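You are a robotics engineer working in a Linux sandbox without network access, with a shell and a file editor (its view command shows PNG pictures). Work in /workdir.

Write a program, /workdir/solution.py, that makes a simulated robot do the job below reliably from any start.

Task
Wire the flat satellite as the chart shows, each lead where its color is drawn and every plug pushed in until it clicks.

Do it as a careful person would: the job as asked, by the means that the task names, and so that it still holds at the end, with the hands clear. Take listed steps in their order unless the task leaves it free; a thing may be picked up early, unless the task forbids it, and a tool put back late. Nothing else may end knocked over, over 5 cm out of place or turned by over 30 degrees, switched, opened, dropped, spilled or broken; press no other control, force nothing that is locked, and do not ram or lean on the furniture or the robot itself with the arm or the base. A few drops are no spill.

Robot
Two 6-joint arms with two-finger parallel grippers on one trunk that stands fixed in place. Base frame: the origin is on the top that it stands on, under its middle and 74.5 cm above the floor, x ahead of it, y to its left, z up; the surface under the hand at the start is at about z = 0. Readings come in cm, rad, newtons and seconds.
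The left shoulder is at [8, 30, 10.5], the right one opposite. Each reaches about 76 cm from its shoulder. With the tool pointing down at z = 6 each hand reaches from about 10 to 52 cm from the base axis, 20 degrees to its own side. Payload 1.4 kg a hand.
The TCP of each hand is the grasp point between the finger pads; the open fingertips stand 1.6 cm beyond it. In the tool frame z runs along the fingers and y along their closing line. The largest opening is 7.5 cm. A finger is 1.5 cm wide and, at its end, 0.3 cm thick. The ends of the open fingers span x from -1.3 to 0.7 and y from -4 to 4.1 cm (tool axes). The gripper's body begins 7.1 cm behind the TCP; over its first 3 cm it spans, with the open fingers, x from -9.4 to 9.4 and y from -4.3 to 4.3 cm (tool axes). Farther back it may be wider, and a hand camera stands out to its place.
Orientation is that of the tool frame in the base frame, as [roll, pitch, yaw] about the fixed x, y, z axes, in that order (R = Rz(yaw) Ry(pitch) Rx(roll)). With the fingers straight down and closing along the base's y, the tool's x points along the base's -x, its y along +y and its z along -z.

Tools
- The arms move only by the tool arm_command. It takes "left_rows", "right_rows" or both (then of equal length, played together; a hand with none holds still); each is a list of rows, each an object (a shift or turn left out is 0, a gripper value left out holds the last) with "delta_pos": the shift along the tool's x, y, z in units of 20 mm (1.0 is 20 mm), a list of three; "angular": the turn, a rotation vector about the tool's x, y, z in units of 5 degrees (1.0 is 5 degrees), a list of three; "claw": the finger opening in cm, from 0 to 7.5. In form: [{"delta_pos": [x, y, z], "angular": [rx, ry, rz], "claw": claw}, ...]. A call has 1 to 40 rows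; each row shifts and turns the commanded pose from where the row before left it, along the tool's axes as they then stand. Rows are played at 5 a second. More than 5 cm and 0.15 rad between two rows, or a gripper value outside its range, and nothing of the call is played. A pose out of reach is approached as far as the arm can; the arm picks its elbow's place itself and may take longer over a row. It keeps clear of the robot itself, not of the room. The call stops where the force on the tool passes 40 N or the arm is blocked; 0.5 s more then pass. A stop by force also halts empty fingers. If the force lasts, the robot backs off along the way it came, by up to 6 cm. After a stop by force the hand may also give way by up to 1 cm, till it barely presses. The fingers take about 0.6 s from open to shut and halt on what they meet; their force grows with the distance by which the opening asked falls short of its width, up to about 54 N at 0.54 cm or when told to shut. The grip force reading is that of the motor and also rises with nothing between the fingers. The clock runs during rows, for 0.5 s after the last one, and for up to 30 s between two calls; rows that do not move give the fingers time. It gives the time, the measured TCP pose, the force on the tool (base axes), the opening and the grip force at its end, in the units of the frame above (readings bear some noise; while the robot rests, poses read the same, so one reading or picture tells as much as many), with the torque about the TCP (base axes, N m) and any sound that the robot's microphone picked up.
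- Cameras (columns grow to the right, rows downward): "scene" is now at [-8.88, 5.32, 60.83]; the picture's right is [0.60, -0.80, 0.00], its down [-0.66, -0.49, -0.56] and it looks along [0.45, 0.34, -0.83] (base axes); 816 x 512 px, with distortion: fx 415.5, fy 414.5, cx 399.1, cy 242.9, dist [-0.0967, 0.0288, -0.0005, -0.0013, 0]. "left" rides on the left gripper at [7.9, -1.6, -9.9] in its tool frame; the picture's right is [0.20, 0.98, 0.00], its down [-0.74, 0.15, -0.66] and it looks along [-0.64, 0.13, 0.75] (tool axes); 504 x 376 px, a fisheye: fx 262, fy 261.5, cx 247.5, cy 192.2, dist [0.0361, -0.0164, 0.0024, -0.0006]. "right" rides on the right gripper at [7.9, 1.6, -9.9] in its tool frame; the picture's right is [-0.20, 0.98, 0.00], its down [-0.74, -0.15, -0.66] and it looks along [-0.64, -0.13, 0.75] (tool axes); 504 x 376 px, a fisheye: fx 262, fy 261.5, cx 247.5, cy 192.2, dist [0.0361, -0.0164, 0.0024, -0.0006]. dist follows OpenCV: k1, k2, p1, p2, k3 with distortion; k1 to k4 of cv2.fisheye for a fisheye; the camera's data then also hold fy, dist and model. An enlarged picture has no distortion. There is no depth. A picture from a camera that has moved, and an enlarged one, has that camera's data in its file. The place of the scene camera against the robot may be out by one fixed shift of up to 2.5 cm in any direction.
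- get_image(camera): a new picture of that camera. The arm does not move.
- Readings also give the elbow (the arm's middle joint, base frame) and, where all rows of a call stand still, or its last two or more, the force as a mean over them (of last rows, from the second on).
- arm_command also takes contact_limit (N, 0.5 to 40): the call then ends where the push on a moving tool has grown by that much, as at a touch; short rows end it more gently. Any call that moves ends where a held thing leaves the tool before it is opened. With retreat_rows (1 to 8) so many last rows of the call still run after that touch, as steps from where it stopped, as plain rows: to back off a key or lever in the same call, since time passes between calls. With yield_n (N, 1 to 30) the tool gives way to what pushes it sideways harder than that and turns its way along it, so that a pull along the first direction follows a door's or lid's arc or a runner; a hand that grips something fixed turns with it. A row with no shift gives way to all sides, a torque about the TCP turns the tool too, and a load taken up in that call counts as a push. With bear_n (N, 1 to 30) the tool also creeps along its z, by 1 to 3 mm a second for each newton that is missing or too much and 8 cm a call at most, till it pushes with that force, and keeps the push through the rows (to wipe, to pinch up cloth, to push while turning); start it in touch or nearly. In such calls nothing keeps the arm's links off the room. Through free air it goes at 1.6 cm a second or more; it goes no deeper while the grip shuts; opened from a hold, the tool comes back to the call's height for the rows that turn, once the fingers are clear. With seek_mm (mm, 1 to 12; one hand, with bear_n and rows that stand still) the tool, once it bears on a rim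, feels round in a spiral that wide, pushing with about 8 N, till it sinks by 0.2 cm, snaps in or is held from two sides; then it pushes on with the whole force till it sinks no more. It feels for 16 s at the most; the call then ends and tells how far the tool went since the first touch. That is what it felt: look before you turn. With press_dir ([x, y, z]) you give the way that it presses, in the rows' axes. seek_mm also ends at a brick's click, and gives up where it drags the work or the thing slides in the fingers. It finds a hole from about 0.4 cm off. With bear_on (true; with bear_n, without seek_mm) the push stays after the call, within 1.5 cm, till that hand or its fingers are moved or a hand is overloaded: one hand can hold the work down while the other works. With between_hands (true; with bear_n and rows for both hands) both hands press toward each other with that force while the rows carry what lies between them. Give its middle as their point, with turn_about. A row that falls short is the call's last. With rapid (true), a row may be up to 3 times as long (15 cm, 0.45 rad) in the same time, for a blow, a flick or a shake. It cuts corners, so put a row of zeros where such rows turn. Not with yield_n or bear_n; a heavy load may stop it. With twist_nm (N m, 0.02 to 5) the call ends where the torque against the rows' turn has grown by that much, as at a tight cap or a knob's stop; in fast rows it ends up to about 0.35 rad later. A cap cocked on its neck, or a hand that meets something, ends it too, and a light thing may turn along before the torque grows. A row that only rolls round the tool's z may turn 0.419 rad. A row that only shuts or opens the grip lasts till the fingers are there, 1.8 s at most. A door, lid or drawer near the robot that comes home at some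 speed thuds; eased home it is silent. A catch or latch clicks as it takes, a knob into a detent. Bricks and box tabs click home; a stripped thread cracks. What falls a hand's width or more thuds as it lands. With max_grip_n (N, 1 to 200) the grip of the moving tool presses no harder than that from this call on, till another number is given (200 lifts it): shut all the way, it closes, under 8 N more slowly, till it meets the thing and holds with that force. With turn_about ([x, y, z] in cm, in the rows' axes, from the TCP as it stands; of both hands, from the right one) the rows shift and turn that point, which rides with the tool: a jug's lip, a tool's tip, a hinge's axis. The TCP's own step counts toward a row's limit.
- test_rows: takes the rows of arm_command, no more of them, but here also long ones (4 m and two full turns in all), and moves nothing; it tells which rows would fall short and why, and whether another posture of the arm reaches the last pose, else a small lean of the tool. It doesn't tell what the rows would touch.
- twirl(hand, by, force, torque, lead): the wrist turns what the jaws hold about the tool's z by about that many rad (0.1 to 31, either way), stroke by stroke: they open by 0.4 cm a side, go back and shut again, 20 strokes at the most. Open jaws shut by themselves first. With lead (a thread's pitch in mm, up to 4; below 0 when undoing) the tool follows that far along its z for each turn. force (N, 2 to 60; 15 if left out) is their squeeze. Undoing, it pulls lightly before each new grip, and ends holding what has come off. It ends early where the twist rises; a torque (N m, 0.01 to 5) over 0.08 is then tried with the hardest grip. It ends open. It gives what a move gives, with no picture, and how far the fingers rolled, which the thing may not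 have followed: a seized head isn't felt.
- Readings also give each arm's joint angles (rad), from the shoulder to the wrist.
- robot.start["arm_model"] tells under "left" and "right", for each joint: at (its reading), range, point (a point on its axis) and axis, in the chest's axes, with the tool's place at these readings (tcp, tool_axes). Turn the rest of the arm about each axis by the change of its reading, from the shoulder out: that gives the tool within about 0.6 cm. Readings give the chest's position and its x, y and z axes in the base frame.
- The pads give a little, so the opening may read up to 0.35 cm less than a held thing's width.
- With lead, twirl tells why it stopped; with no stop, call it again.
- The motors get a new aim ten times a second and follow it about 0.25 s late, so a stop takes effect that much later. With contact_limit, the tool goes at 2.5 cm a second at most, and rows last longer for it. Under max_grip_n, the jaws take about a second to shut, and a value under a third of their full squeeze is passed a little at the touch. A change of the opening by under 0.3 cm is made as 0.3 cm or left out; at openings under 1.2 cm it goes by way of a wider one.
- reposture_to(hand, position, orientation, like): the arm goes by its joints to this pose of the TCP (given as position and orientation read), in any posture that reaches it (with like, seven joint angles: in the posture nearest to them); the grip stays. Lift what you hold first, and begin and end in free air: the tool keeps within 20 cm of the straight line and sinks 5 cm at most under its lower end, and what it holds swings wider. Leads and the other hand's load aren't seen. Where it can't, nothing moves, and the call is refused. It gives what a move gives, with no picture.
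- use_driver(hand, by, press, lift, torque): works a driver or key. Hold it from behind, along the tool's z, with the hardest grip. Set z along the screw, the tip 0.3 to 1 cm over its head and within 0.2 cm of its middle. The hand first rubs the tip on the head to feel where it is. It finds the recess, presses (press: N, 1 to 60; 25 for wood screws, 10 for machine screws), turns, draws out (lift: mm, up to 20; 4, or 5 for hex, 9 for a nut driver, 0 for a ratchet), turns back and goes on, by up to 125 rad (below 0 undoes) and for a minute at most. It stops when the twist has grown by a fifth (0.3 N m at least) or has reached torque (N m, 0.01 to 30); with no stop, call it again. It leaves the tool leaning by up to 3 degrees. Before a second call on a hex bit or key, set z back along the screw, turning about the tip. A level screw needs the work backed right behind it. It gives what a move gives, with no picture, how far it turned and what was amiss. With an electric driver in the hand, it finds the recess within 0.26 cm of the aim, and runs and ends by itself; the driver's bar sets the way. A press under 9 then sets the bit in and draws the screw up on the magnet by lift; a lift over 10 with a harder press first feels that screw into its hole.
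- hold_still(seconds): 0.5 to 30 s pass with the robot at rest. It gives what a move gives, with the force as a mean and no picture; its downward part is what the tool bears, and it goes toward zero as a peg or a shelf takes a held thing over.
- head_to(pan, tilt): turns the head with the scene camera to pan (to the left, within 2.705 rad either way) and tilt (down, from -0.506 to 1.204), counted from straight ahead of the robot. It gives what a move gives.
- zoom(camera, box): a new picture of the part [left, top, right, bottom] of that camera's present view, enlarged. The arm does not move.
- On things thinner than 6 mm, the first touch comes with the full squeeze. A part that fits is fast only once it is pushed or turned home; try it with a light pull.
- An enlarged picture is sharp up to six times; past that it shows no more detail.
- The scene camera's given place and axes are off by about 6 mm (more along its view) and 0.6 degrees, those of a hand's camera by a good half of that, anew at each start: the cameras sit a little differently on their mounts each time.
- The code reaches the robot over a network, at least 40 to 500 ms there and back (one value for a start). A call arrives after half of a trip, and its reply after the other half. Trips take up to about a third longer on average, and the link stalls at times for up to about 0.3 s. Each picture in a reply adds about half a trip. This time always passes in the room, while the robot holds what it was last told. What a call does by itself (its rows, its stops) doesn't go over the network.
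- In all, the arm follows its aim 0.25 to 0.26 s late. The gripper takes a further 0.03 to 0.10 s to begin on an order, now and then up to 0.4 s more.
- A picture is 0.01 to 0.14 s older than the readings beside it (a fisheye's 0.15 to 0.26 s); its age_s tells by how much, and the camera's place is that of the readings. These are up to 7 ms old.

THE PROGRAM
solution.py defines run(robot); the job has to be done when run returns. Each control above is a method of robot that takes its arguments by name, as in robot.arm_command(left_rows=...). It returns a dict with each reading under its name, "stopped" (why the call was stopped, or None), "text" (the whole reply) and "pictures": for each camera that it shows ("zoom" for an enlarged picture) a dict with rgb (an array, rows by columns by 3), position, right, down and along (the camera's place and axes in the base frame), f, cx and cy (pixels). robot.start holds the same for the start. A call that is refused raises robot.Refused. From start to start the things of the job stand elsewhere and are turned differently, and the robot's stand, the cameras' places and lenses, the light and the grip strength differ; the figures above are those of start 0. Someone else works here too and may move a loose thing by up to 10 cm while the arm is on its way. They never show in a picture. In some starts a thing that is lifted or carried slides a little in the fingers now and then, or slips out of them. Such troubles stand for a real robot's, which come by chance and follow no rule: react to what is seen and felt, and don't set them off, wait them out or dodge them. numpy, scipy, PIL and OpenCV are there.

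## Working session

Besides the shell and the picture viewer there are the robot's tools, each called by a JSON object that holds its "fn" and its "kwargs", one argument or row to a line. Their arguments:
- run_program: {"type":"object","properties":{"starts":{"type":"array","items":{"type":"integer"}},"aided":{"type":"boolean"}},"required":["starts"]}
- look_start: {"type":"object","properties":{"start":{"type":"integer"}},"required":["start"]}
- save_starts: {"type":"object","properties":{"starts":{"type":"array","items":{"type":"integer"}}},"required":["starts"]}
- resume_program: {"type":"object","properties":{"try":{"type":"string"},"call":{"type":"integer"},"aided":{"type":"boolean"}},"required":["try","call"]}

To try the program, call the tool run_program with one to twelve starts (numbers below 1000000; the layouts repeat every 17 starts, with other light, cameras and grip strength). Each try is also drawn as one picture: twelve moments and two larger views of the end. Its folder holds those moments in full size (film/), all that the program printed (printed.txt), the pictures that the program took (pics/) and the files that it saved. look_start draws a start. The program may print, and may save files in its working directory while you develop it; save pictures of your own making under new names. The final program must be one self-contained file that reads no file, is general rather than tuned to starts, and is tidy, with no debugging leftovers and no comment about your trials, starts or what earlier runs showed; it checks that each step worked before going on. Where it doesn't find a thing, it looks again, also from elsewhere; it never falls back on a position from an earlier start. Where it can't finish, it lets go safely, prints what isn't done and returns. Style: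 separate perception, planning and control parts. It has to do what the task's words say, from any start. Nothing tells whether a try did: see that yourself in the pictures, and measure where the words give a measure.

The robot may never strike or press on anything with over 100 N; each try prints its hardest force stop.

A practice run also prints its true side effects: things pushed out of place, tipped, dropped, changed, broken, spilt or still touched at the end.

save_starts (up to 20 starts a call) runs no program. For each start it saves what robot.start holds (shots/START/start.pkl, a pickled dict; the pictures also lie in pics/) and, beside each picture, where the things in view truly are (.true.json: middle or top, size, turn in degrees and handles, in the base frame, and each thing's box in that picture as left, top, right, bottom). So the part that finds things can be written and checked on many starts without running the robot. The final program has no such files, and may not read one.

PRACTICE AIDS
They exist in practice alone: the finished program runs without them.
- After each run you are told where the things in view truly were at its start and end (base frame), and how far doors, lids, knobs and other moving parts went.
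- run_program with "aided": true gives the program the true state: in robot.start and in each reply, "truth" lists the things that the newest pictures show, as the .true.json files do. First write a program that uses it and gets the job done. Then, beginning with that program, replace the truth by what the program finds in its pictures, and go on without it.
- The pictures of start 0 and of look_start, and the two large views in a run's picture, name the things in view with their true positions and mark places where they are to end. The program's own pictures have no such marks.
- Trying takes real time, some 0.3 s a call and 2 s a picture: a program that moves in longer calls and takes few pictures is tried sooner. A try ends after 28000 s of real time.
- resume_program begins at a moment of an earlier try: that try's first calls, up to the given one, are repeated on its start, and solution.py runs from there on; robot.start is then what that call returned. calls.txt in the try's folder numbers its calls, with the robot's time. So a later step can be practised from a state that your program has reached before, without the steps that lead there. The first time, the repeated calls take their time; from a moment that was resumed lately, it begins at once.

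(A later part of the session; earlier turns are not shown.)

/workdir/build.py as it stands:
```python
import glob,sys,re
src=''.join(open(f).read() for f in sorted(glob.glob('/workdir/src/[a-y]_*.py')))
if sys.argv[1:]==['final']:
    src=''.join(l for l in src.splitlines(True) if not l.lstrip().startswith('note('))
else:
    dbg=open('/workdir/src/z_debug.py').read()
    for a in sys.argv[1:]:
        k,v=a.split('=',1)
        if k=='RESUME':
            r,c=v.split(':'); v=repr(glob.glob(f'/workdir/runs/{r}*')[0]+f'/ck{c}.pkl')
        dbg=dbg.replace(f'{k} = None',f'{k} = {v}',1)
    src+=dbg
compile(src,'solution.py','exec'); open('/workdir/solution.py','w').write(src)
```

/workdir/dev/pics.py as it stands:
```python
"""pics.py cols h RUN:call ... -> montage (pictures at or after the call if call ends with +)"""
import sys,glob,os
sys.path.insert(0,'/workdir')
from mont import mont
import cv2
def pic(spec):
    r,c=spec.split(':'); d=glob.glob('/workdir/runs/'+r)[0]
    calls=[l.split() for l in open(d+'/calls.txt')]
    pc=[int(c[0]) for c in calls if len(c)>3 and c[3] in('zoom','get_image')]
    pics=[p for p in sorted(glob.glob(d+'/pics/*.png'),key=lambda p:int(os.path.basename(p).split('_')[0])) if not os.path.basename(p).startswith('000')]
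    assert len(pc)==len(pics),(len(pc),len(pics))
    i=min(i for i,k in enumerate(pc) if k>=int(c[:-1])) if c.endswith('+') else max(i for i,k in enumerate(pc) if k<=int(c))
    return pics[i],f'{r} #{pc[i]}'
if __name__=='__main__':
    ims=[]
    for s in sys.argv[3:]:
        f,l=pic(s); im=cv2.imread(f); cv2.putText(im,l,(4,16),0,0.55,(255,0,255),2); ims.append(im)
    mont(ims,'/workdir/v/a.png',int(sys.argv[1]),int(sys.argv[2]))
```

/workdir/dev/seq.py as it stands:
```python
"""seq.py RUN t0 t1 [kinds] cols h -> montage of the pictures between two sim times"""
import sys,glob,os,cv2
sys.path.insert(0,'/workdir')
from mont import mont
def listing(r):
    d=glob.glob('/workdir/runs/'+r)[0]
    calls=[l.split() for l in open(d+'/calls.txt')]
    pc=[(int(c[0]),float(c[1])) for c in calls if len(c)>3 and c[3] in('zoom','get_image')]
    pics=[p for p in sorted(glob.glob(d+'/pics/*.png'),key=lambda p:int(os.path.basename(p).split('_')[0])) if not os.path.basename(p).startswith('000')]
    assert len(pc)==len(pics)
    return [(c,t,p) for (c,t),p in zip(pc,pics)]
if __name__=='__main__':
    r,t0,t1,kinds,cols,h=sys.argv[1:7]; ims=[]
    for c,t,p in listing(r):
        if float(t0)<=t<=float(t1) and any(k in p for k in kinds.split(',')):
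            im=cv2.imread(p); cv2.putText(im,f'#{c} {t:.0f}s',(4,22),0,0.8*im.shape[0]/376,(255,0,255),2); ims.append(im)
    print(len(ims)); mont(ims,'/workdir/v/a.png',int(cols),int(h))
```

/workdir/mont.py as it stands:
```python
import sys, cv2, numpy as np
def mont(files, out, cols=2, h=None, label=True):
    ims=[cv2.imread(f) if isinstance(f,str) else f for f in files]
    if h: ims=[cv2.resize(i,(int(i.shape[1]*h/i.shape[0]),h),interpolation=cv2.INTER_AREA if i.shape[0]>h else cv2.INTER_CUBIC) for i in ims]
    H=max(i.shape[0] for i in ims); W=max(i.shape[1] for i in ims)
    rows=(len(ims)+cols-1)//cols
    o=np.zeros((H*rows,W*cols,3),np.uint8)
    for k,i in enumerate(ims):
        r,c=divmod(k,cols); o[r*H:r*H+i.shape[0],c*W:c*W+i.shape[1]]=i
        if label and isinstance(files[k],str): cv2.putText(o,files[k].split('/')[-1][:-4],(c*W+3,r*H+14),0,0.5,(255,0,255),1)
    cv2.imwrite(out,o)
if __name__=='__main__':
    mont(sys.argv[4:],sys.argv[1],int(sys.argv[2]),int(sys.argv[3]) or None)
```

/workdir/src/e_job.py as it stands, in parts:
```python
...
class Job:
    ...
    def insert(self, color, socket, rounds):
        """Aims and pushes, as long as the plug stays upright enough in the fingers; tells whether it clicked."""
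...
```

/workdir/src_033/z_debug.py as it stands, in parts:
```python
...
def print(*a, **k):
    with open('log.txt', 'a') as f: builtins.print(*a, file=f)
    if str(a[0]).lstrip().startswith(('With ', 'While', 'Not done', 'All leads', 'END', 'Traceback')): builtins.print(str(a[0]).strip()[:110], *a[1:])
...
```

View /workdir/v/a.png

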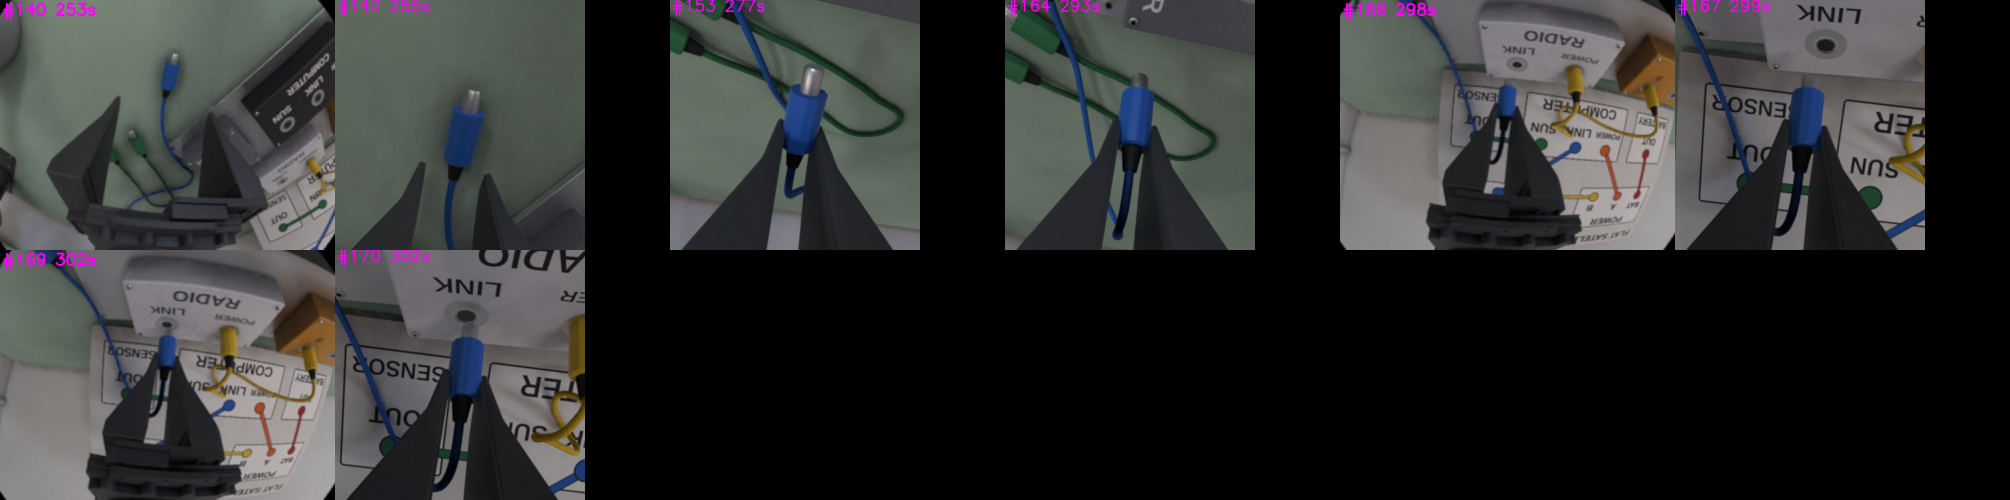

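```bash
cd /workdir && sed -n 112,139p runs/033_start231/calls.txt | tr '\n' ';'; python3 dev/seq.py 033_start231 185 250 _left,_zoom,_scene,_right 5 300
```

```text
112 196.7 s arm_command;113 198.4 s arm_command;114 200.3 s arm_command;115 202.2 s arm_command;116 204.0 s arm_command;117 207.3 s arm_command;118 208.8 s arm_command;119 210.7 s arm_command;120 215.8 s arm_command;121 217.4 s head_to;122 217.6 s get_image;123 217.8 s zoom;124 226.1 s arm_command;125 226.2 s get_image;126 228.2 s arm_command;127 228.4 s zoom;128 229.8 s arm_command;129 231.5 s arm_command;130 233.0 s arm_command;131 234.8 s arm_command;132 236.7 s arm_command;133 241.6 s arm_command;134 243.2 s arm_command;135 244.7 s arm_command;136 246.2 s arm_command;137 248.7 s arm_command;138 248.8 s get_image;139 252.4 s arm_command;9
```

View /workdir/v/a.png

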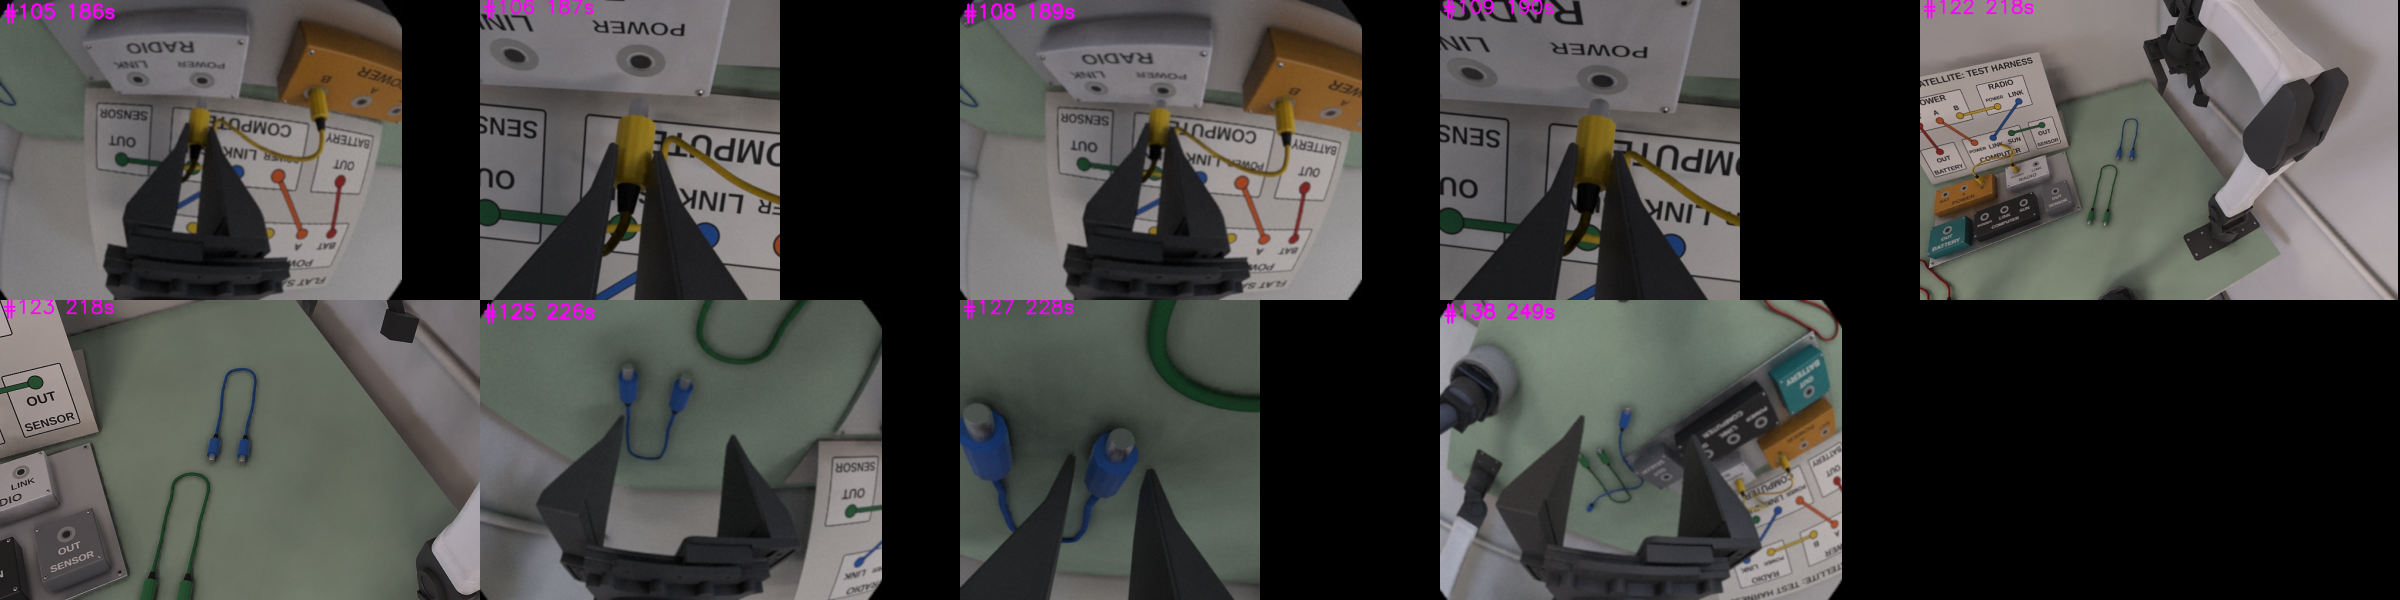

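```bash
cd /workdir && python3 build.py final && python3 dev/unused.py && cp solution.py final_034.py && rm -rf src_034 && cp -r src src_034
```

```text
unused def run
longest line 158 False False
```

{"fn": "run_program", "kwargs": {
  "starts": [236,237,238,239,240,241,242,243,244,245,246,247]
}}

```text
start 236: the program ran to its end; ended at 839 s after 498 calls; force stops 0; side effects: none; picture: runs/034_start236/film.png
truly, at the start (base frame, cm): red lead middle [30.2, 36.9, 2.8]; red plug middle [21.2, 39.9, 0.7], turned -93.0 degrees; red plug middle [20.9, 35.6, 0.8], turned -93.0 degrees; orange lead middle [42.9, 47.5, 0.3]; orange plug middle [36.6, 55.5, 0.8], turned -129.0 degrees; orange plug middle [33.9, 52.2, 0.8], turned -129.0 degrees; yellow lead middle [41.5, 62.8, 0.3]; yellow plug middle [31.4, 62.2, 0.8], turned -98.0 degrees; blue lead middle [25.1, -14.0, 0.3]; blue plug middle [16.4, -9.0, 0.8], turned -108.0 degrees; blue plug middle [15.1, -12.9, 0.8], turned -108.0 degrees; green lead middle [30.8, -3.8, 0.3]; green plug middle [22.0, 1.1, 0.8], turned -107.0 degrees; green plug middle [20.7, -2.9, 0.8], turned -107.0 degrees
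truly, at the end (base frame, cm): red lead middle [42.7, 36.4, 5.7]; red plug middle [33.4, 33.5, 4.9], turned -135.0 degrees; red plug middle [45.0, 35.0, 4.9], turned -102.0 degrees; orange lead middle [42.7, 22.6, 9.2]; orange plug middle [45.1, 30.0, 4.9], turned -109.0 degrees; orange plug middle [33.4, 24.5, 4.9], turned -106.0 degrees; yellow lead middle [48.5, 17.8, 5.3]; yellow plug middle [45.0, 15.3, 4.9], turned -160.0 degrees; yellow plug middle [45.0, 25.0, 4.9], turned -83.0 degrees; blue lead middle [40.3, 11.3, 6.7]; blue plug middle [45.0, 9.7, 4.9], turned -83.0 degrees; blue plug middle [33.4, 19.5, 4.9], turned -49.0 degrees; green lead middle [37.6, 10.2, 12.1]; green plug middle [33.4, 6.0, 4.9], turned -126.0 degrees; green plug middle [33.4, 14.5, 4.9], turned -46.0 degrees
The yellow plug clicked into POWER B.
With the yellow lead: the plug does not turn upright in this grip.
The yellow plug clicked into RADIO POWER.
The blue plug clicked into RADIO LINK.
The blue plug clicked into COMPUTER LINK.
The green plug clicked into SENSOR OUT.
The green plug clicked into COMPUTER SUN.
The orange plug clicked into COMPUTER POWER.
The orange plug clicked into POWER A.
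The red plug clicked into POWER BAT.
With the red lead: the red plug is not where it was seen.
With the red lead: the red plug is not where it was seen.
The red plug clicked into POWER BAT.
The red plug clicked into BATTERY OUT.
All leads are plugged in.

start 237: the program ran to its end; ended at 814 s after 501 calls; force stops 0; side effects: none; picture: runs/034_start237/film.png
truly, at the start (base frame, cm): red lead middle [28.3, 49.5, 0.3]; red plug middle [18.9, 45.8, 0.8], turned -56.0 degrees; red plug middle [21.2, 42.3, 0.8], turned -56.0 degrees; orange lead middle [28.7, 59.0, 0.3]; orange plug middle [19.4, 55.0, 0.8], turned -54.0 degrees; orange plug middle [21.9, 51.6, 0.8], turned -54.0 degrees; yellow lead middle [38.6, 72.1, 0.3]; yellow plug middle [28.5, 71.3, 0.8], turned -73.0 degrees; yellow plug middle [29.7, 67.3, 0.8], turned -73.0 degrees; blue lead middle [20.9, -6.9, 0.3]; blue plug middle [10.9, -8.7, 0.8], turned -68.0 degrees; blue plug middle [12.5, -12.6, 0.8], turned -68.0 degrees; green lead middle [21.9, -1.6, 0.5]; green plug middle [14.8, 5.7, 0.8], turned -120.0 degrees; green plug middle [12.7, 2.1, 0.8], turned -120.0 degrees; wiring chart middle [57.5, 22.4, 13.3], turned -89.0 degrees
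truly, at the end (base frame, cm): red lead middle [35.6, 38.8, 11.0]; red plug middle [28.4, 33.5, 4.9], turned -124.0 degrees; red plug middle [40.0, 35.0, 4.9], turned -77.0 degrees; orange lead middle [37.6, 22.8, 8.2]; orange plug middle [40.0, 30.0, 4.9], turned -111.0 degrees; orange plug middle [28.4, 24.5, 4.9], turned -84.0 degrees; yellow lead middle [42.2, 16.8, 5.6]; yellow plug middle [40.0, 15.3, 4.9], turned -137.0 degrees; yellow plug middle [40.0, 25.0, 4.9], turned -83.0 degrees; blue lead middle [35.9, 11.0, 6.8]; blue plug middle [40.0, 9.7, 4.9], turned -112.0 degrees; blue plug middle [28.4, 19.5, 4.9], turned -28.0 degrees; green lead middle [31.9, 10.5, 12.8]; green plug middle [28.4, 6.0, 4.9], turned -109.0 degrees; green plug middle [28.4, 14.5, 4.9], turned -65.0 degrees
The yellow plug clicked into POWER B.
The yellow plug clicked into RADIO POWER.
The blue plug clicked into RADIO LINK.
With the blue lead: the plug does not turn upright in this grip.
The blue plug clicked into COMPUTER LINK.
The green plug clicked into SENSOR OUT.
The green plug clicked into COMPUTER SUN.
The orange plug clicked into COMPUTER POWER.
The orange plug clicked into POWER A.
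With the red lead: the plug does not turn upright in this grip.
The red plug clicked into POWER BAT.
The red plug clicked into BATTERY OUT.
All leads are plugged in.

start 238: the program ran to its end; ended at 1206 s after 660 calls; force stops 0; side effects: none; picture: runs/034_start238/film.png
truly, at the start (base frame, cm): red lead middle [23.2, 46.8, 0.5]; red plug middle [13.0, 46.2, 0.7], turned -74.0 degrees; orange lead middle [25.8, 48.6, 0.4]; orange plug middle [17.7, 55.0, 0.8], turned -115.0 degrees; orange plug middle [16.3, 51.0, 0.8], turned -119.0 degrees; yellow lead middle [16.1, 63.6, 0.3]; yellow plug middle [6.8, 59.7, 0.8], turned -55.0 degrees; yellow plug middle [9.2, 56.2, 0.8], turned -55.0 degrees; blue lead middle [34.5, -13.8, 0.3]; blue plug middle [24.5, -12.9, 0.8], turned -83.0 degrees; blue plug middle [24.9, -17.0, 0.8], turned -83.0 degrees; green lead middle [24.6, -6.9, 0.3]; green plug middle [14.4, -6.7, 0.8], turned -79.0 degrees; green plug middle [15.2, -10.8, 0.8], turned -79.0 degrees; wiring chart middle [50.8, 19.3, 13.3], turned -91.0 degrees
truly, at the end (base frame, cm): red lead middle [29.5, 34.9, 13.4]; red plug middle [23.4, 33.6, 4.9], turned -155.0 degrees; red plug middle [34.9, 35.0, 5.0], turned 102.0 degrees; orange lead middle [30.3, 24.5, 6.6]; orange plug middle [23.4, 24.6, 5.0], turned 20.0 degrees; orange plug middle [34.9, 30.0, 4.9], turned 49.0 degrees; yellow lead middle [37.8, 20.0, 5.3]; yellow plug middle [35.1, 15.3, 4.9], turned 99.0 degrees; yellow plug middle [35.0, 25.0, 4.9], turned -83.0 degrees; blue lead middle [28.6, 10.7, 7.6]; blue plug middle [35.0, 9.7, 4.9], turned -101.0 degrees; blue plug middle [23.4, 19.5, 4.9], turned -71.0 degrees; green lead middle [28.4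, 10.7, 6.9]; green plug middle [23.4, 14.6, 4.9], turned -119.0 degrees; green plug middle [23.4, 6.0, 4.9], turned -136.0 degrees
The yellow plug clicked into POWER B.
The yellow plug clicked into RADIO POWER.
The blue plug clicked into RADIO LINK.
With the blue lead: the plug does not turn upright in this grip.
With the blue lead: the plug does not turn upright in this grip.
The blue plug clicked into COMPUTER LINK.
The green plug clicked into SENSOR OUT.
The green plug clicked into COMPUTER SUN.
The orange plug clicked into COMPUTER POWER.
The orange plug clicked into POWER A.
With the red lead: the fingers missed the plug.
The red plug clicked into POWER BAT.
With the red lead: the left arm fell short.
The orange plug has come out of COMPUTER POWER.
The red plug clicked into BATTERY OUT.
The orange plug clicked into COMPUTER POWER.
All leads are plugged in.

start 239: the program ran to its end; ended at 1024 s after 553 calls; force stops 0; side effects: none; picture: runs/034_start239/film.png
truly, at the start (base frame, cm): red lead middle [23.8, 35.5, 0.6]; red plug middle [14.6, 34.1, 0.8], turned -69.0 degrees; red plug middle [16.1, 30.2, 0.8], turned -69.0 degrees; orange lead middle [44.0, 49.2, 0.3]; orange plug middle [35.5, 54.6, 0.8], turned -110.0 degrees; orange plug middle [34.1, 50.6, 0.8], turned -110.0 degrees; yellow lead middle [36.7, 65.8, 0.3]; yellow plug middle [27.3, 69.4, 0.8], turned -99.0 degrees; yellow plug middle [26.7, 65.2, 0.8], turned -99.0 degrees; blue lead middle [47.1, -11.6, 0.3]; blue plug middle [37.5, -14.6, 0.8], turned -61.0 degrees; blue plug middle [39.6, -18.3, 0.8], turned -61.0 degrees; green lead middle [30.2, -10.0, 0.3]; green plug middle [23.3, -2.6, 0.8], turned -125.0 degrees; green plug middle [20.9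, -6.1, 0.8], turned -125.0 degrees
truly, at the end (base frame, cm): red lead middle [42.4, 37.6, 10.0]; red plug middle [33.4, 33.5, 4.9], turned -142.0 degrees; red plug middle [45.0, 35.0, 4.9], turned -79.0 degrees; orange lead middle [44.2, 26.1, 9.1]; orange plug middle [45.0, 30.0, 4.9], turned -129.0 degrees; orange plug middle [33.4, 24.5, 4.9], turned -83.0 degrees; yellow lead middle [49.4, 18.6, 5.7]; yellow plug middle [44.9, 15.3, 4.9], turned 178.0 degrees; yellow plug middle [45.0, 25.0, 4.9], turned -82.0 degrees; blue lead middle [39.3, 10.9, 5.6]; blue plug middle [45.0, 9.7, 4.9], turned -148.0 degrees; blue plug middle [33.3, 19.5, 4.9], turned -74.0 degrees; green lead middle [38.4, 9.8, 10.2]; green plug middle [33.4, 6.0, 4.9], turned -104.0 degrees; green plug middle [33.3, 14.5, 4.9], turned -26.0 degrees
The yellow plug clicked into POWER B.
With the yellow lead: the left arm stopped in row 4 (left hand): the held thing left the tool; the commanded pose is now the measured one.
The yellow plug clicked into RADIO POWER.
With the blue lead: the plug does not turn upright in this grip.
The blue plug clicked into RADIO LINK.
With the blue lead: the fingers missed the plug.
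The blue plug clicked into COMPUTER LINK.
The green plug clicked into SENSOR OUT.
The green plug clicked into COMPUTER SUN.
The orange plug clicked into COMPUTER POWER.
The orange plug clicked into POWER A.
The red plug clicked into POWER BAT.
The red plug clicked into BATTERY OUT.
All leads are plugged in.

start 240: the program ran to its end; ended at 1009 s after 604 calls; force stops 0; side effects: none; picture: runs/034_start240/film.png
truly, at the start (base frame, cm): red lead middle [26.0, 38.9, 0.5]; red plug middle [16.9, 35.3, 0.8], turned -64.0 degrees; red plug middle [18.8, 31.5, 0.8], turned -64.0 degrees; orange lead middle [28.3, 42.7, 0.6]; orange plug middle [20.8, 49.3, 0.8], turned -123.0 degrees; orange plug middle [18.5, 45.8, 0.8], turned -123.0 degrees; yellow lead middle [48.4, 75.8, 0.3]; yellow plug middle [39.4, 71.2, 0.8], turned -51.0 degrees; yellow plug middle [42.0, 68.0, 0.8], turned -51.0 degrees; blue lead middle [24.9, -16.5, 0.3]; blue plug middle [16.6, -10.8, 0.8], turned -113.0 degrees; blue plug middle [15.0, -14.6, 0.8], turned -113.0 degrees; green lead middle [29.4, -0.1, 0.5]; green plug middle [21.1, 6.2, 0.8], turned -109.0 degrees; green plug middle [19.8, 2.2, 0.8], turned -109.0 degrees; heater collar middle [35.5, 103.0, 1.4], turned -90.0 degrees
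truly, at the end (base frame, cm): red lead middle [41.1, 37.3, 5.4]; red plug middle [33.4, 33.5, 4.9], turned 133.0 degrees; red plug middle [45.0, 35.0, 4.9], turned -107.0 degrees; orange lead middle [42.9, 23.4, 9.5]; orange plug middle [45.0, 30.0, 4.9], turned -138.0 degrees; orange plug middle [33.4, 24.5, 4.9], turned -83.0 degrees; yellow lead middle [46.7, 15.7, 7.2]; yellow plug middle [45.0, 15.3, 4.9], turned -115.0 degrees; yellow plug middle [45.0, 25.0, 4.9], turned -106.0 degrees; blue lead middle [41.8, 12.1, 6.7]; blue plug middle [45.0, 9.7, 4.9], turned -84.0 degrees; blue plug middle [33.3, 19.5, 4.9], turned -6.0 degrees; green lead middle [38.4, 10.3, 10.0]; green plug middle [33.4, 6.0, 4.9], turned -105.0 degrees; green plug middle [33.3, 14.5, 4.9], turned -45.0 degrees
The yellow plug clicked into POWER B.
The yellow plug clicked into RADIO POWER.
The blue plug clicked into RADIO LINK.
The blue plug clicked into COMPUTER LINK.
With the green lead: the fingers missed the plug.
With the green lead: the fingers did not get down to the plug.
With the green lead: the fingers missed the plug.
With the green lead: the fingers missed the plug.
The green plug clicked into SENSOR OUT.
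With the green lead: the plug does not turn upright in this grip.
The green plug clicked into COMPUTER SUN.
The orange plug clicked into COMPUTER POWER.
The orange plug clicked into POWER A.
The red plug clicked into POWER BAT.
The red plug clicked into BATTERY OUT.
All leads are plugged in.

start 241: the program ran to its end; ended at 891 s after 504 calls; force stops 0; side effects: none; picture: runs/034_start241/film.png
truly, at the start (base frame, cm): red lead middle [34.3, 41.9, 0.3]; red plug middle [25.8, 46.3, 0.8], turned -115.0 degrees; red plug middle [24.0, 42.5, 0.8], turned -115.0 degrees; orange lead middle [45.6, 52.4, 0.3]; orange plug middle [35.7, 54.8, 0.8], turned -92.0 degrees; orange plug middle [35.6, 50.6, 0.8], turned -92.0 degrees; yellow lead middle [37.0, 68.8, 0.3]; yellow plug middle [27.2, 66.1, 0.8], turned -63.0 degrees; yellow plug middle [29.1, 62.4, 0.8], turned -63.0 degrees; blue lead middle [28.9, -8.0, 0.3]; blue plug middle [19.6, -11.9, 0.8], turned -56.0 degrees; blue plug middle [22.0, -15.3, 0.8], turned -56.0 degrees; green lead middle [45.4, -6.8, 0.3]; green plug middle [36.4, -6.1, 0.8], turned -90.0 degrees; green plug middle [36.4, -10.3, 0.8], turned -89.0 degrees; heater collar middle [35.5, 103.0, 1.4], turned -90.0 degrees
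truly, at the end (base frame, cm): red lead middle [40.1, 38.2, 12.4]; red plug middle [33.4, 33.5, 4.9], turned -49.0 degrees; red plug middle [45.0, 35.0, 4.9], turned -101.0 degrees; orange lead middle [42.1, 24.0, 11.6]; orange plug middle [33.4, 24.5, 4.9], turned -83.0 degrees; orange plug middle [45.0, 30.0, 4.9], turned 8.0 degrees; yellow lead middle [43.7, 20.6, 5.8]; yellow plug middle [45.0, 15.3, 4.9], turned 89.0 degrees; yellow plug middle [45.0, 25.0, 4.9], turned -83.0 degrees; blue lead middle [41.0, 15.6, 11.9]; blue plug middle [33.4, 19.5, 4.9], turned -141.0 degrees; blue plug middle [45.0, 9.7, 4.9], turned -106.0 degrees; green lead middle [37.8, 11.7, 9.6]; green plug middle [33.4, 6.0, 4.9], turned -105.0 degrees; green plug middle [33.4, 14.5, 4.9], turned -71.0 degrees
The yellow plug clicked into POWER B.
The yellow plug clicked into RADIO POWER.
The blue plug clicked into RADIO LINK.
The blue plug clicked into COMPUTER LINK.
The green plug clicked into SENSOR OUT.
The green plug clicked into COMPUTER SUN.
The orange plug clicked into COMPUTER POWER.
The orange plug clicked into POWER A.
The red plug clicked into POWER BAT.
The red plug clicked into BATTERY OUT.
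All leads are plugged in.

start 242: the program ran to its end; ended at 1113 s after 523 calls; force stops 0; side effects: none; picture: runs/034_start242/film.png
truly, at the start (base frame, cm): red lead middle [31.8, 51.3, 0.3]; red plug middle [21.9, 49.1, 0.8], turned -64.0 degrees; red plug middle [23.9, 44.7, 0.8], turned -62.0 degrees; orange lead middle [21.4, 48.0, 0.3]; orange plug middle [11.3, 47.2, 0.8], turned -73.0 degrees; orange plug middle [12.5, 43.1, 0.8], turned -73.0 degrees; yellow lead middle [17.3, 65.6, 0.3]; yellow plug middle [7.6, 68.6, 0.8], turned -95.0 degrees; yellow plug middle [7.2, 64.5, 0.8], turned -95.0 degrees; blue lead middle [13.9, -9.7, 0.3]; blue plug middle [3.8, -9.7, 0.8], turned -78.0 degrees; blue plug middle [4.7, -13.8, 0.8], turned -78.0 degrees; green lead middle [24.9, -7.5, 0.4]; green plug middle [15.2, -4.5, 0.8], turned -95.0 degrees; green plug middle [14.8, -8.7, 0.8], turned -95.0 degrees; wiring chart middle [46.3, 23.6, 13.3], turned -85.0 degrees
truly, at the end (base frame, cm): red lead middle [24.8, 30.5, 11.8]; red plug middle [30.0, 35.0, 4.9], turned -74.0 degrees; red plug middle [18.4, 33.5, 4.9], turned -48.0 degrees; orange lead middle [26.4, 22.4, 8.9]; orange plug middle [18.4, 24.4, 4.9], turned 109.0 degrees; orange plug middle [30.0, 30.0, 4.9], turned -69.0 degrees; yellow lead middle [34.3, 18.0, 6.5]; yellow plug middle [30.0, 15.3, 4.9], turned -160.0 degrees; yellow plug middle [30.0, 25.0, 4.9], turned -110.0 degrees; blue lead middle [23.9, 11.3, 6.5]; blue plug middle [30.0, 9.7, 4.9], turned -111.0 degrees; blue plug middle [18.4, 19.5, 4.9], turned -5.0 degrees; green lead middle [23.8, 9.6, 9.8]; green plug middle [18.4, 6.0, 4.9], turned -146.0 degrees; green plug middle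 [18.3, 14.5, 4.9], turned -63.0 degrees
The yellow plug clicked into POWER B.
The yellow plug clicked into RADIO POWER.
The blue plug clicked into RADIO LINK.
With the blue lead: the plug does not turn upright in this grip.
With the blue lead: the plug does not turn upright in this grip.
The blue plug clicked into COMPUTER LINK.
The green plug clicked into SENSOR OUT.
The green plug clicked into COMPUTER SUN.
The orange plug clicked into POWER A.
The orange plug clicked into COMPUTER POWER.
The red plug clicked into POWER BAT.
The red plug clicked into BATTERY OUT.
All leads are plugged in.

start 243: the program ran to its end; ended at 1187 s after 637 calls; force stops 0; side effects: none; picture: runs/034_start243/film.png
truly, at the start (base frame, cm): red lead middle [23.2, 36.9, 0.7]; red plug middle [17.6, 37.4, 0.8], turned -130.0 degrees; red plug middle [14.9, 34.2, 0.8], turned -130.0 degrees; orange lead middle [44.3, 54.7, 0.3]; orange plug middle [34.2, 54.8, 0.8], turned -78.0 degrees; orange plug middle [35.1, 50.7, 0.8], turned -78.0 degrees; yellow lead middle [35.8, 72.9, 0.3]; yellow plug middle [26.5, 68.8, 0.8], turned -54.0 degrees; yellow plug middle [29.0, 65.4, 0.8], turned -54.0 degrees; blue lead middle [45.5, -18.0, 0.3]; blue plug middle [36.0, -14.6, 0.8], turned -97.0 degrees; blue plug middle [35.5, -18.8, 0.8], turned -97.0 degrees; green lead middle [35.1, -10.1, 0.3]; green plug middle [27.2, -4.0, 0.8], turned -120.0 degrees; green plug middle [25.1, -7.6, 0.8], turned -120.0 degrees
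truly, at the end (base frame, cm): red lead middle [41.3, 37.4, 7.8]; red plug middle [45.0, 35.0, 4.9], turned -81.0 degrees; red plug middle [33.4, 33.5, 4.9], turned -85.0 degrees; orange lead middle [42.5, 22.6, 9.3]; orange plug middle [45.0, 30.0, 4.9], turned -132.0 degrees; orange plug middle [33.4, 24.5, 4.9], turned -88.0 degrees; yellow lead middle [47.5, 16.8, 7.0]; yellow plug middle [45.0, 25.0, 4.9], turned -82.0 degrees; yellow plug middle [45.0, 15.3, 4.9], turned 46.0 degrees; blue lead middle [38.7, 13.2, 12.4]; blue plug middle [33.4, 19.5, 4.9], turned 19.0 degrees; blue plug middle [45.0, 9.7, 4.9], turned -67.0 degrees; green lead middle [38.3, 9.5, 11.0]; green plug middle [33.4, 6.0, 4.9], turned -103.0 degrees; green plug middle [33.4, 14.5, 4.9], turned -59.0 degrees
The yellow plug clicked into POWER B.
The yellow plug clicked into RADIO POWER.
With the blue lead: the plug does not turn upright in this grip.
The blue plug clicked into RADIO LINK.
With the blue lead: the fingers missed the plug.
With the blue lead: the left arm stopped in row 7 (left hand): the held thing left the tool; the commanded pose is now the measured one.
The blue plug clicked into COMPUTER LINK.
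The green plug clicked into SENSOR OUT.
The green plug clicked into COMPUTER SUN.
The orange plug clicked into COMPUTER POWER.
The orange plug clicked into POWER A.
The red plug clicked into POWER BAT.
With the red lead: the plug does not turn upright in this grip.
The red plug clicked into BATTERY OUT.
All leads are plugged in.

start 244: the program ran to its end; ended at 992 s after 584 calls; force stops 0; side effects: none; picture: runs/034_start244/film.png
truly, at the start (base frame, cm): red lead middle [28.6, 42.9, 0.3]; red plug middle [19.5, 47.0, 0.8], turned -106.0 degrees; red plug middle [18.4, 43.0, 0.8], turned -106.0 degrees; orange lead middle [18.3, 51.8, 0.3]; orange plug middle [8.6, 48.8, 0.8], turned -61.0 degrees; orange plug middle [10.7, 45.1, 0.8], turned -61.0 degrees; yellow lead middle [38.7, 73.6, 0.3]; yellow plug middle [29.2, 70.3, 0.8], turned -59.0 degrees; yellow plug middle [31.4, 66.7, 0.8], turned -59.0 degrees; blue lead middle [20.6, -15.9, 0.3]; blue plug middle [11.3, -12.2, 0.8], turned -100.0 degrees; blue plug middle [10.5, -16.3, 0.8], turned -100.0 degrees; green lead middle [32.2, -1.9, 0.3]; green plug middle [21.9, -3.3, 0.8], turned -53.0 degrees; green plug middle [24.4, -6.7, 0.8], turned -53.0 degrees; wiring chart middle [51.7, 21.5, 13.3], turned -88.0 degrees
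truly, at the end (base frame, cm): red lead middle [29.9, 37.6, 9.0]; red plug middle [35.0, 35.0, 4.9], turned -122.0 degrees; red plug middle [23.4, 33.5, 4.9], turned -113.0 degrees; orange lead middle [32.4, 22.5, 8.2]; orange plug middle [35.0, 30.0, 4.9], turned -156.0 degrees; orange plug middle [23.4, 24.5, 4.9], turned -68.0 degrees; yellow lead middle [37.9, 17.0, 5.5]; yellow plug middle [35.0, 15.3, 4.9], turned -157.0 degrees; yellow plug middle [35.0, 25.0, 4.9], turned -84.0 degrees; blue lead middle [29.8, 10.9, 6.4]; blue plug middle [35.0, 9.7, 4.9], turned -89.0 degrees; blue plug middle [23.4, 19.5, 4.9], turned -59.0 degrees; green lead middle [21.5, 7.5, 6.7]; green plug middle [23.4, 14.5, 4.9], turned -124.0 degrees; green plug middle [23.4, 6.0, 4.9], turned -114.0 degrees
The yellow plug clicked into POWER B.
The yellow plug clicked into RADIO POWER.
The blue plug clicked into RADIO LINK.
With the blue lead: the plug does not turn upright in this grip.
The blue plug clicked into COMPUTER LINK.
The green plug clicked into SENSOR OUT.
With the green lead: the plug does not turn upright in this grip.
The green plug clicked into COMPUTER SUN.
The orange plug clicked into COMPUTER POWER.
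With the orange lead: the left arm stopped in row 4 (left hand): the held thing left the tool; the commanded pose is now the measured one.
With the orange lead: the left arm stopped in row 5 (left hand): the held thing left the tool; the commanded pose is now the measured one.
The orange plug clicked into POWER A.
The red plug clicked into POWER BAT.
The red plug clicked into BATTERY OUT.
All leads are plugged in.

start 245: the program ran to its end; ended at 996 s after 542 calls; force stops 0; side effects: none; picture: runs/034_start245/film.png
truly, at the start (base frame, cm): red lead middle [34.4, 48.2, 0.3]; red plug middle [24.3, 47.3, 0.8], turned -72.0 degrees; red plug middle [25.6, 43.4, 0.8], turned -73.0 degrees; orange lead middle [19.8, 48.0, 0.3]; orange plug middle [10.8, 52.7, 0.8], turned -105.0 degrees; orange plug middle [9.7, 48.7, 0.8], turned -105.0 degrees; yellow lead middle [15.7, 64.3, 0.3]; yellow plug middle [5.6, 62.9, 0.8], turned -70.0 degrees; yellow plug middle [7.1, 59.0, 0.8], turned -70.0 degrees; blue lead middle [21.0, -6.0, 0.3]; blue plug middle [11.0, -4.6, 0.8], turned -86.0 degrees; blue plug middle [11.3, -8.8, 0.8], turned -86.0 degrees; green lead middle [15.5, 3.4, 0.5]; green plug middle [7.2, 8.9, 0.8], turned -80.0 degrees; green plug middle [7.9, 4.8, 0.8], turned -80.0 degrees; wiring chart middle [52.6, 19.9, 13.3], turned -88.0 degrees
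truly, at the end (base frame, cm): red lead middle [31.0, 38.1, 9.0]; red plug middle [23.4, 33.5, 4.9], turned -177.0 degrees; red plug middle [35.0, 35.0, 4.9], turned -91.0 degrees; orange lead middle [33.8, 24.2, 8.2]; orange plug middle [35.0, 30.0, 4.9], turned -108.0 degrees; orange plug middle [23.4, 24.5, 4.9], turned -73.0 degrees; yellow lead middle [33.5, 20.5, 6.3]; yellow plug middle [35.0, 15.3, 4.9], turned 61.0 degrees; yellow plug middle [35.0, 25.0, 4.9], turned -83.0 degrees; blue lead middle [29.6, 11.2, 7.0]; blue plug middle [23.3, 19.5, 4.9], turned 93.0 degrees; blue plug middle [35.0, 9.7, 4.9], turned -102.0 degrees; green lead middle [28.3, 11.4, 10.0]; green plug middle [23.4, 6.0, 4.9], turned -119.0 degrees; green plug middle [23.4, 14.5, 4.9], turned -102.0 degrees
The yellow plug clicked into POWER B.
The yellow plug clicked into RADIO POWER.
The blue plug clicked into RADIO LINK.
The blue plug clicked into COMPUTER LINK.
The green plug clicked into SENSOR OUT.
The green plug clicked into COMPUTER SUN.
The orange plug clicked into COMPUTER POWER.
With the orange lead: the left arm stopped in row 4 (left hand): the held thing left the tool; the commanded pose is now the measured one.
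The orange plug clicked into POWER A.
The red plug clicked into POWER BAT.
The red plug clicked into BATTERY OUT.
All leads are plugged in.

start 246: the program ran to its end; ended at 1133 s after 560 calls; force stops 0; side effects: none; picture: runs/034_start246/film.png
truly, at the start (base frame, cm): red lead middle [37.7, 44.2, 0.3]; red plug middle [28.3, 47.9, 0.8], turned -99.0 degrees; red plug middle [27.6, 43.7, 0.8], turned -99.0 degrees; orange lead middle [49.1, 52.0, 0.3]; orange plug middle [41.8, 59.0, 0.8], turned -121.0 degrees; orange plug middle [39.6, 55.4, 0.8], turned -121.0 degrees; yellow lead middle [31.3, 58.6, 0.3]; yellow plug middle [21.7, 61.8, 0.8], turned -96.0 degrees; yellow plug middle [21.2, 57.6, 0.8], turned -96.0 degrees; blue lead middle [49.8, -13.7, 0.3]; blue plug middle [39.8, -12.6, 0.8], turned -84.0 degrees; blue plug middle [40.2, -16.8, 0.8], turned -84.0 degrees; green lead middle [27.4, -2.9, 0.3]; green plug middle [17.6, 0.0, 0.8], turned -94.0 degrees; green plug middle [17.3, -4.2, 0.8], turned -94.0 degrees; heater collar middle [35.5, 103.0, 1.4], turned -90.0 degrees
truly, at the end (base frame, cm): red lead middle [39.9, 37.7, 6.2]; red plug middle [45.0, 35.0, 4.9], turned -78.0 degrees; red plug middle [33.3, 33.5, 4.9], turned -108.0 degrees; orange lead middle [43.4, 26.2, 7.3]; orange plug middle [45.0, 30.0, 4.9], turned 162.0 degrees; orange plug middle [33.4, 24.5, 4.9], turned -88.0 degrees; yellow lead middle [47.1, 15.9, 7.4]; yellow plug middle [45.0, 15.3, 4.9], turned -158.0 degrees; yellow plug middle [45.0, 25.0, 4.9], turned -84.0 degrees; blue lead middle [39.8, 11.0, 6.0]; blue plug middle [45.0, 9.7, 4.9], turned -84.0 degrees; blue plug middle [33.4, 19.5, 4.9], turned -29.0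 degrees; green lead middle [38.2, 10.4, 11.2]; green plug middle [33.4, 6.0, 4.9], turned -103.0 degrees; green plug middle [33.4, 14.5, 4.9], turned -45.0 degrees
The yellow plug clicked into POWER B.
The yellow plug clicked into RADIO POWER.
The blue plug clicked into RADIO LINK.
With the blue lead: the plug does not turn upright in this grip.
The blue plug clicked into COMPUTER LINK.
The green plug clicked into SENSOR OUT.
With the green lead: the plug does not turn upright in this grip.
The green plug clicked into COMPUTER SUN.
The orange plug clicked into COMPUTER POWER.
The orange plug clicked into POWER A.
The red plug clicked into POWER BAT.
With the red lead: the red plug is not under the fingers.
The red plug clicked into BATTERY OUT.
All leads are plugged in.

start 247: the program ran to its end; ended at 908 s after 528 calls; force stops 0; side effects: none; picture: runs/034_start247/film.png
truly, at the start (base frame, cm): red lead middle [32.6, 49.6, 0.5]; red plug middle [22.5, 48.8, 0.8], turned -74.0 degrees; red plug middle [23.7, 44.7, 0.7], turned -73.0 degrees; orange lead middle [23.8, 50.0, 0.3]; orange plug middle [13.7, 51.3, 0.8], turned -85.0 degrees; orange plug middle [14.1, 47.1, 0.8], turned -85.0 degrees; yellow lead middle [23.3, 59.6, 0.3]; yellow plug middle [13.2, 59.7, 0.8], turned -79.0 degrees; yellow plug middle [14.1, 55.6, 0.8], turned -79.0 degrees; blue lead middle [31.6, -23.0, 0.3]; blue plug middle [23.1, -17.5, 0.8], turned -111.0 degrees; blue plug middle [21.6, -21.4, 0.8], turned -111.0 degrees; green lead middle [19.4, -0.6, 0.3]; green plug middle [9.1, -0.1, 0.8], turned -55.0 degrees; green plug middle [11.5, -3.5, 0.8], turned -55.0 degrees; wiring chart middle [50.5, 20.2, 13.3], turned -90.0 degrees
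truly, at the end (base frame, cm): red lead middle [30.3, 31.3, 12.7]; red plug middle [23.4, 33.5, 4.9], turned -159.0 degrees; red plug middle [35.0, 35.0, 4.9], turned -97.0 degrees; orange lead middle [34.1, 26.0, 9.0]; orange plug middle [35.0, 30.0, 4.9], turned -109.0 degrees; orange plug middle [23.4, 24.5, 4.9], turned -90.0 degrees; yellow lead middle [37.3, 16.4, 7.3]; yellow plug middle [35.0, 25.0, 4.9], turned -83.0 degrees; yellow plug middle [35.0, 15.3, 4.9], turned 66.0 degrees; blue lead middle [28.9, 10.6, 7.9]; blue plug middle [35.0, 9.7, 4.9], turned -89.0 degrees; blue plug middle [23.4, 19.5, 4.9], turned -79.0 degrees; green lead middle [28.3, 8.1, 9.2]; green plug middle [23.4, 14.5, 4.9], turned -147.0 degrees; green plug middle [23.4, 6.0, 4.9], turned -114.0 degrees
The yellow plug clicked into POWER B.
The yellow plug clicked into RADIO POWER.
The blue plug clicked into RADIO LINK.
With the blue lead: the plug does not turn upright in this grip.
The blue plug clicked into COMPUTER LINK.
The green plug clicked into SENSOR OUT.
With the green lead: the plug does not turn upright in this grip.
With the green lead: the fingers did not get down to the plug.
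The green plug clicked into COMPUTER SUN.
The orange plug clicked into COMPUTER POWER.
The orange plug clicked into POWER A.
The red plug clicked into POWER BAT.
The red plug clicked into BATTERY OUT.
All leads are plugged in.
```

```bash
cd /workdir; awk 'NF>4' runs/034_start244/calls.txt | head -5; cd dev; python3 - <<'EOF'
from seq import listing
import glob
for r in ('034_start239','034_start244','034_start245','034_start243','033_start231','033_start234','033_start230'):
    L=listing(r); s=''
    prev=0
    for c,t,p in L:
        s+=f" {c}{p.split('_')[-1][0]}"
    # a tipping is: zoom, about ten moves, zoom; a failed one is followed by a hand picture and no second zoom
    out=[]
    for a,b,c in zip(L,L[1:],L[2:]):
        if a[2].endswith('zoom.png') and b[2].endswith('zoom.png') and not c[2].endswith('zoom.png') and 5<=b[0]-a[0] and c[0]-b[0]>=4 and any(x[2].endswith('left.png') and 0<a[0]-x[0]<=2 for x in L): out.append((a[0],b[0],c[0]))
    print(r,out)
EOF
python3 pics.py 2 480 034_start238:660 034_start238:600
```

```text
034_start239 [(68, 74, 86), (131, 141, 149)]
034_start244 [(144, 153, 161), (267, 277, 285), (373, 379, 390), (394, 401, 410)]
034_start245 []
034_start243 [(108, 118, 126), (189, 198, 209), (579, 587, 595)]
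033_start231 [(63, 71, 83), (645, 653, 661)]
033_start234 []
033_start230 [(66, 74, 82), (375, 381, 392)]
```

View /workdir/v/a.png

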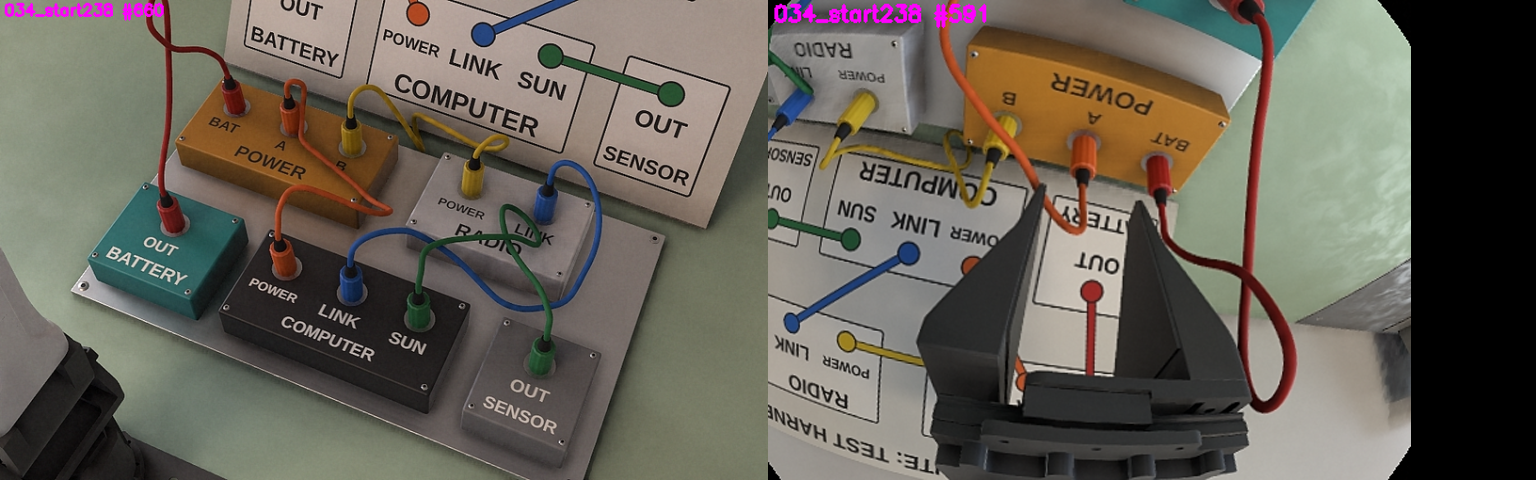

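```bash
cd /workdir && python3 - <<'EOF'
import sys; sys.path.insert(0,'dev')
from seq import listing
print(' '.join(f"{c}{p.split('_')[-1][0]}@{t:.0f}" for c,t,p in listing('034_start238') if c>425))
EOF
python3 dev/seq.py 034_start238 815 905 _left,_zoom,_scene 4 330; sed -n 465,495p runs/034_start238/calls.txt | tr '\n' ';'
```

```text
431z@799 433l@805 434z@806 436l@808 437z@809 449l@830 451l@835 453z@838 459z@852 470z@868 472l@874 473z@875 475l@878 476z@879 489l@904 491l@908 493z@909 503l@924 505l@928 507z@930 514z@942 523z@956 525l@962 526z@962 528l@965 529z@966 546s@998 547z@999 549l@1002 551l@1007 553z@1009 559z@1022 568z@1036 570l@1040 571z@1041 573l@1043 574z@1044 588s@1069 589z@1069 591l@1075 605l@1100 607l@1107 609z@1110 619l@1132 621l@1139 623z@1141 629z@1156 640z@1172 642l@1177 643z@1178 645l@1181 646z@1182 659s@1205 660z@1206
10
465 861.6 s arm_command;466 862.9 s arm_command;467 864.2 s arm_command;468 865.9 s arm_command;469 868.0 s arm_command;470 868.2 s zoom;471 874.0 s arm_command;472 874.2 s get_image;473 875.2 s zoom;474 877.5 s arm_command;475 877.7 s get_image;476 878.6 s zoom;477 880.9 s arm_command;478 883.6 s arm_command;479 885.4 s arm_command;480 887.1 s arm_command;481 888.6 s arm_command;482 890.1 s arm_command;483 891.9 s arm_command;484 893.6 s arm_command;485 896.4 s arm_command;486 897.9 s arm_command;487 899.8 s arm_command;488 904.2 s arm_command;489 904.4 s get_image;490 907.3 s arm_command;491 907.5 s get_image;492 909.0 s arm_command;493 909.2 s zoom;494 910.7 s arm_command;495 912.0 s arm_command;
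```

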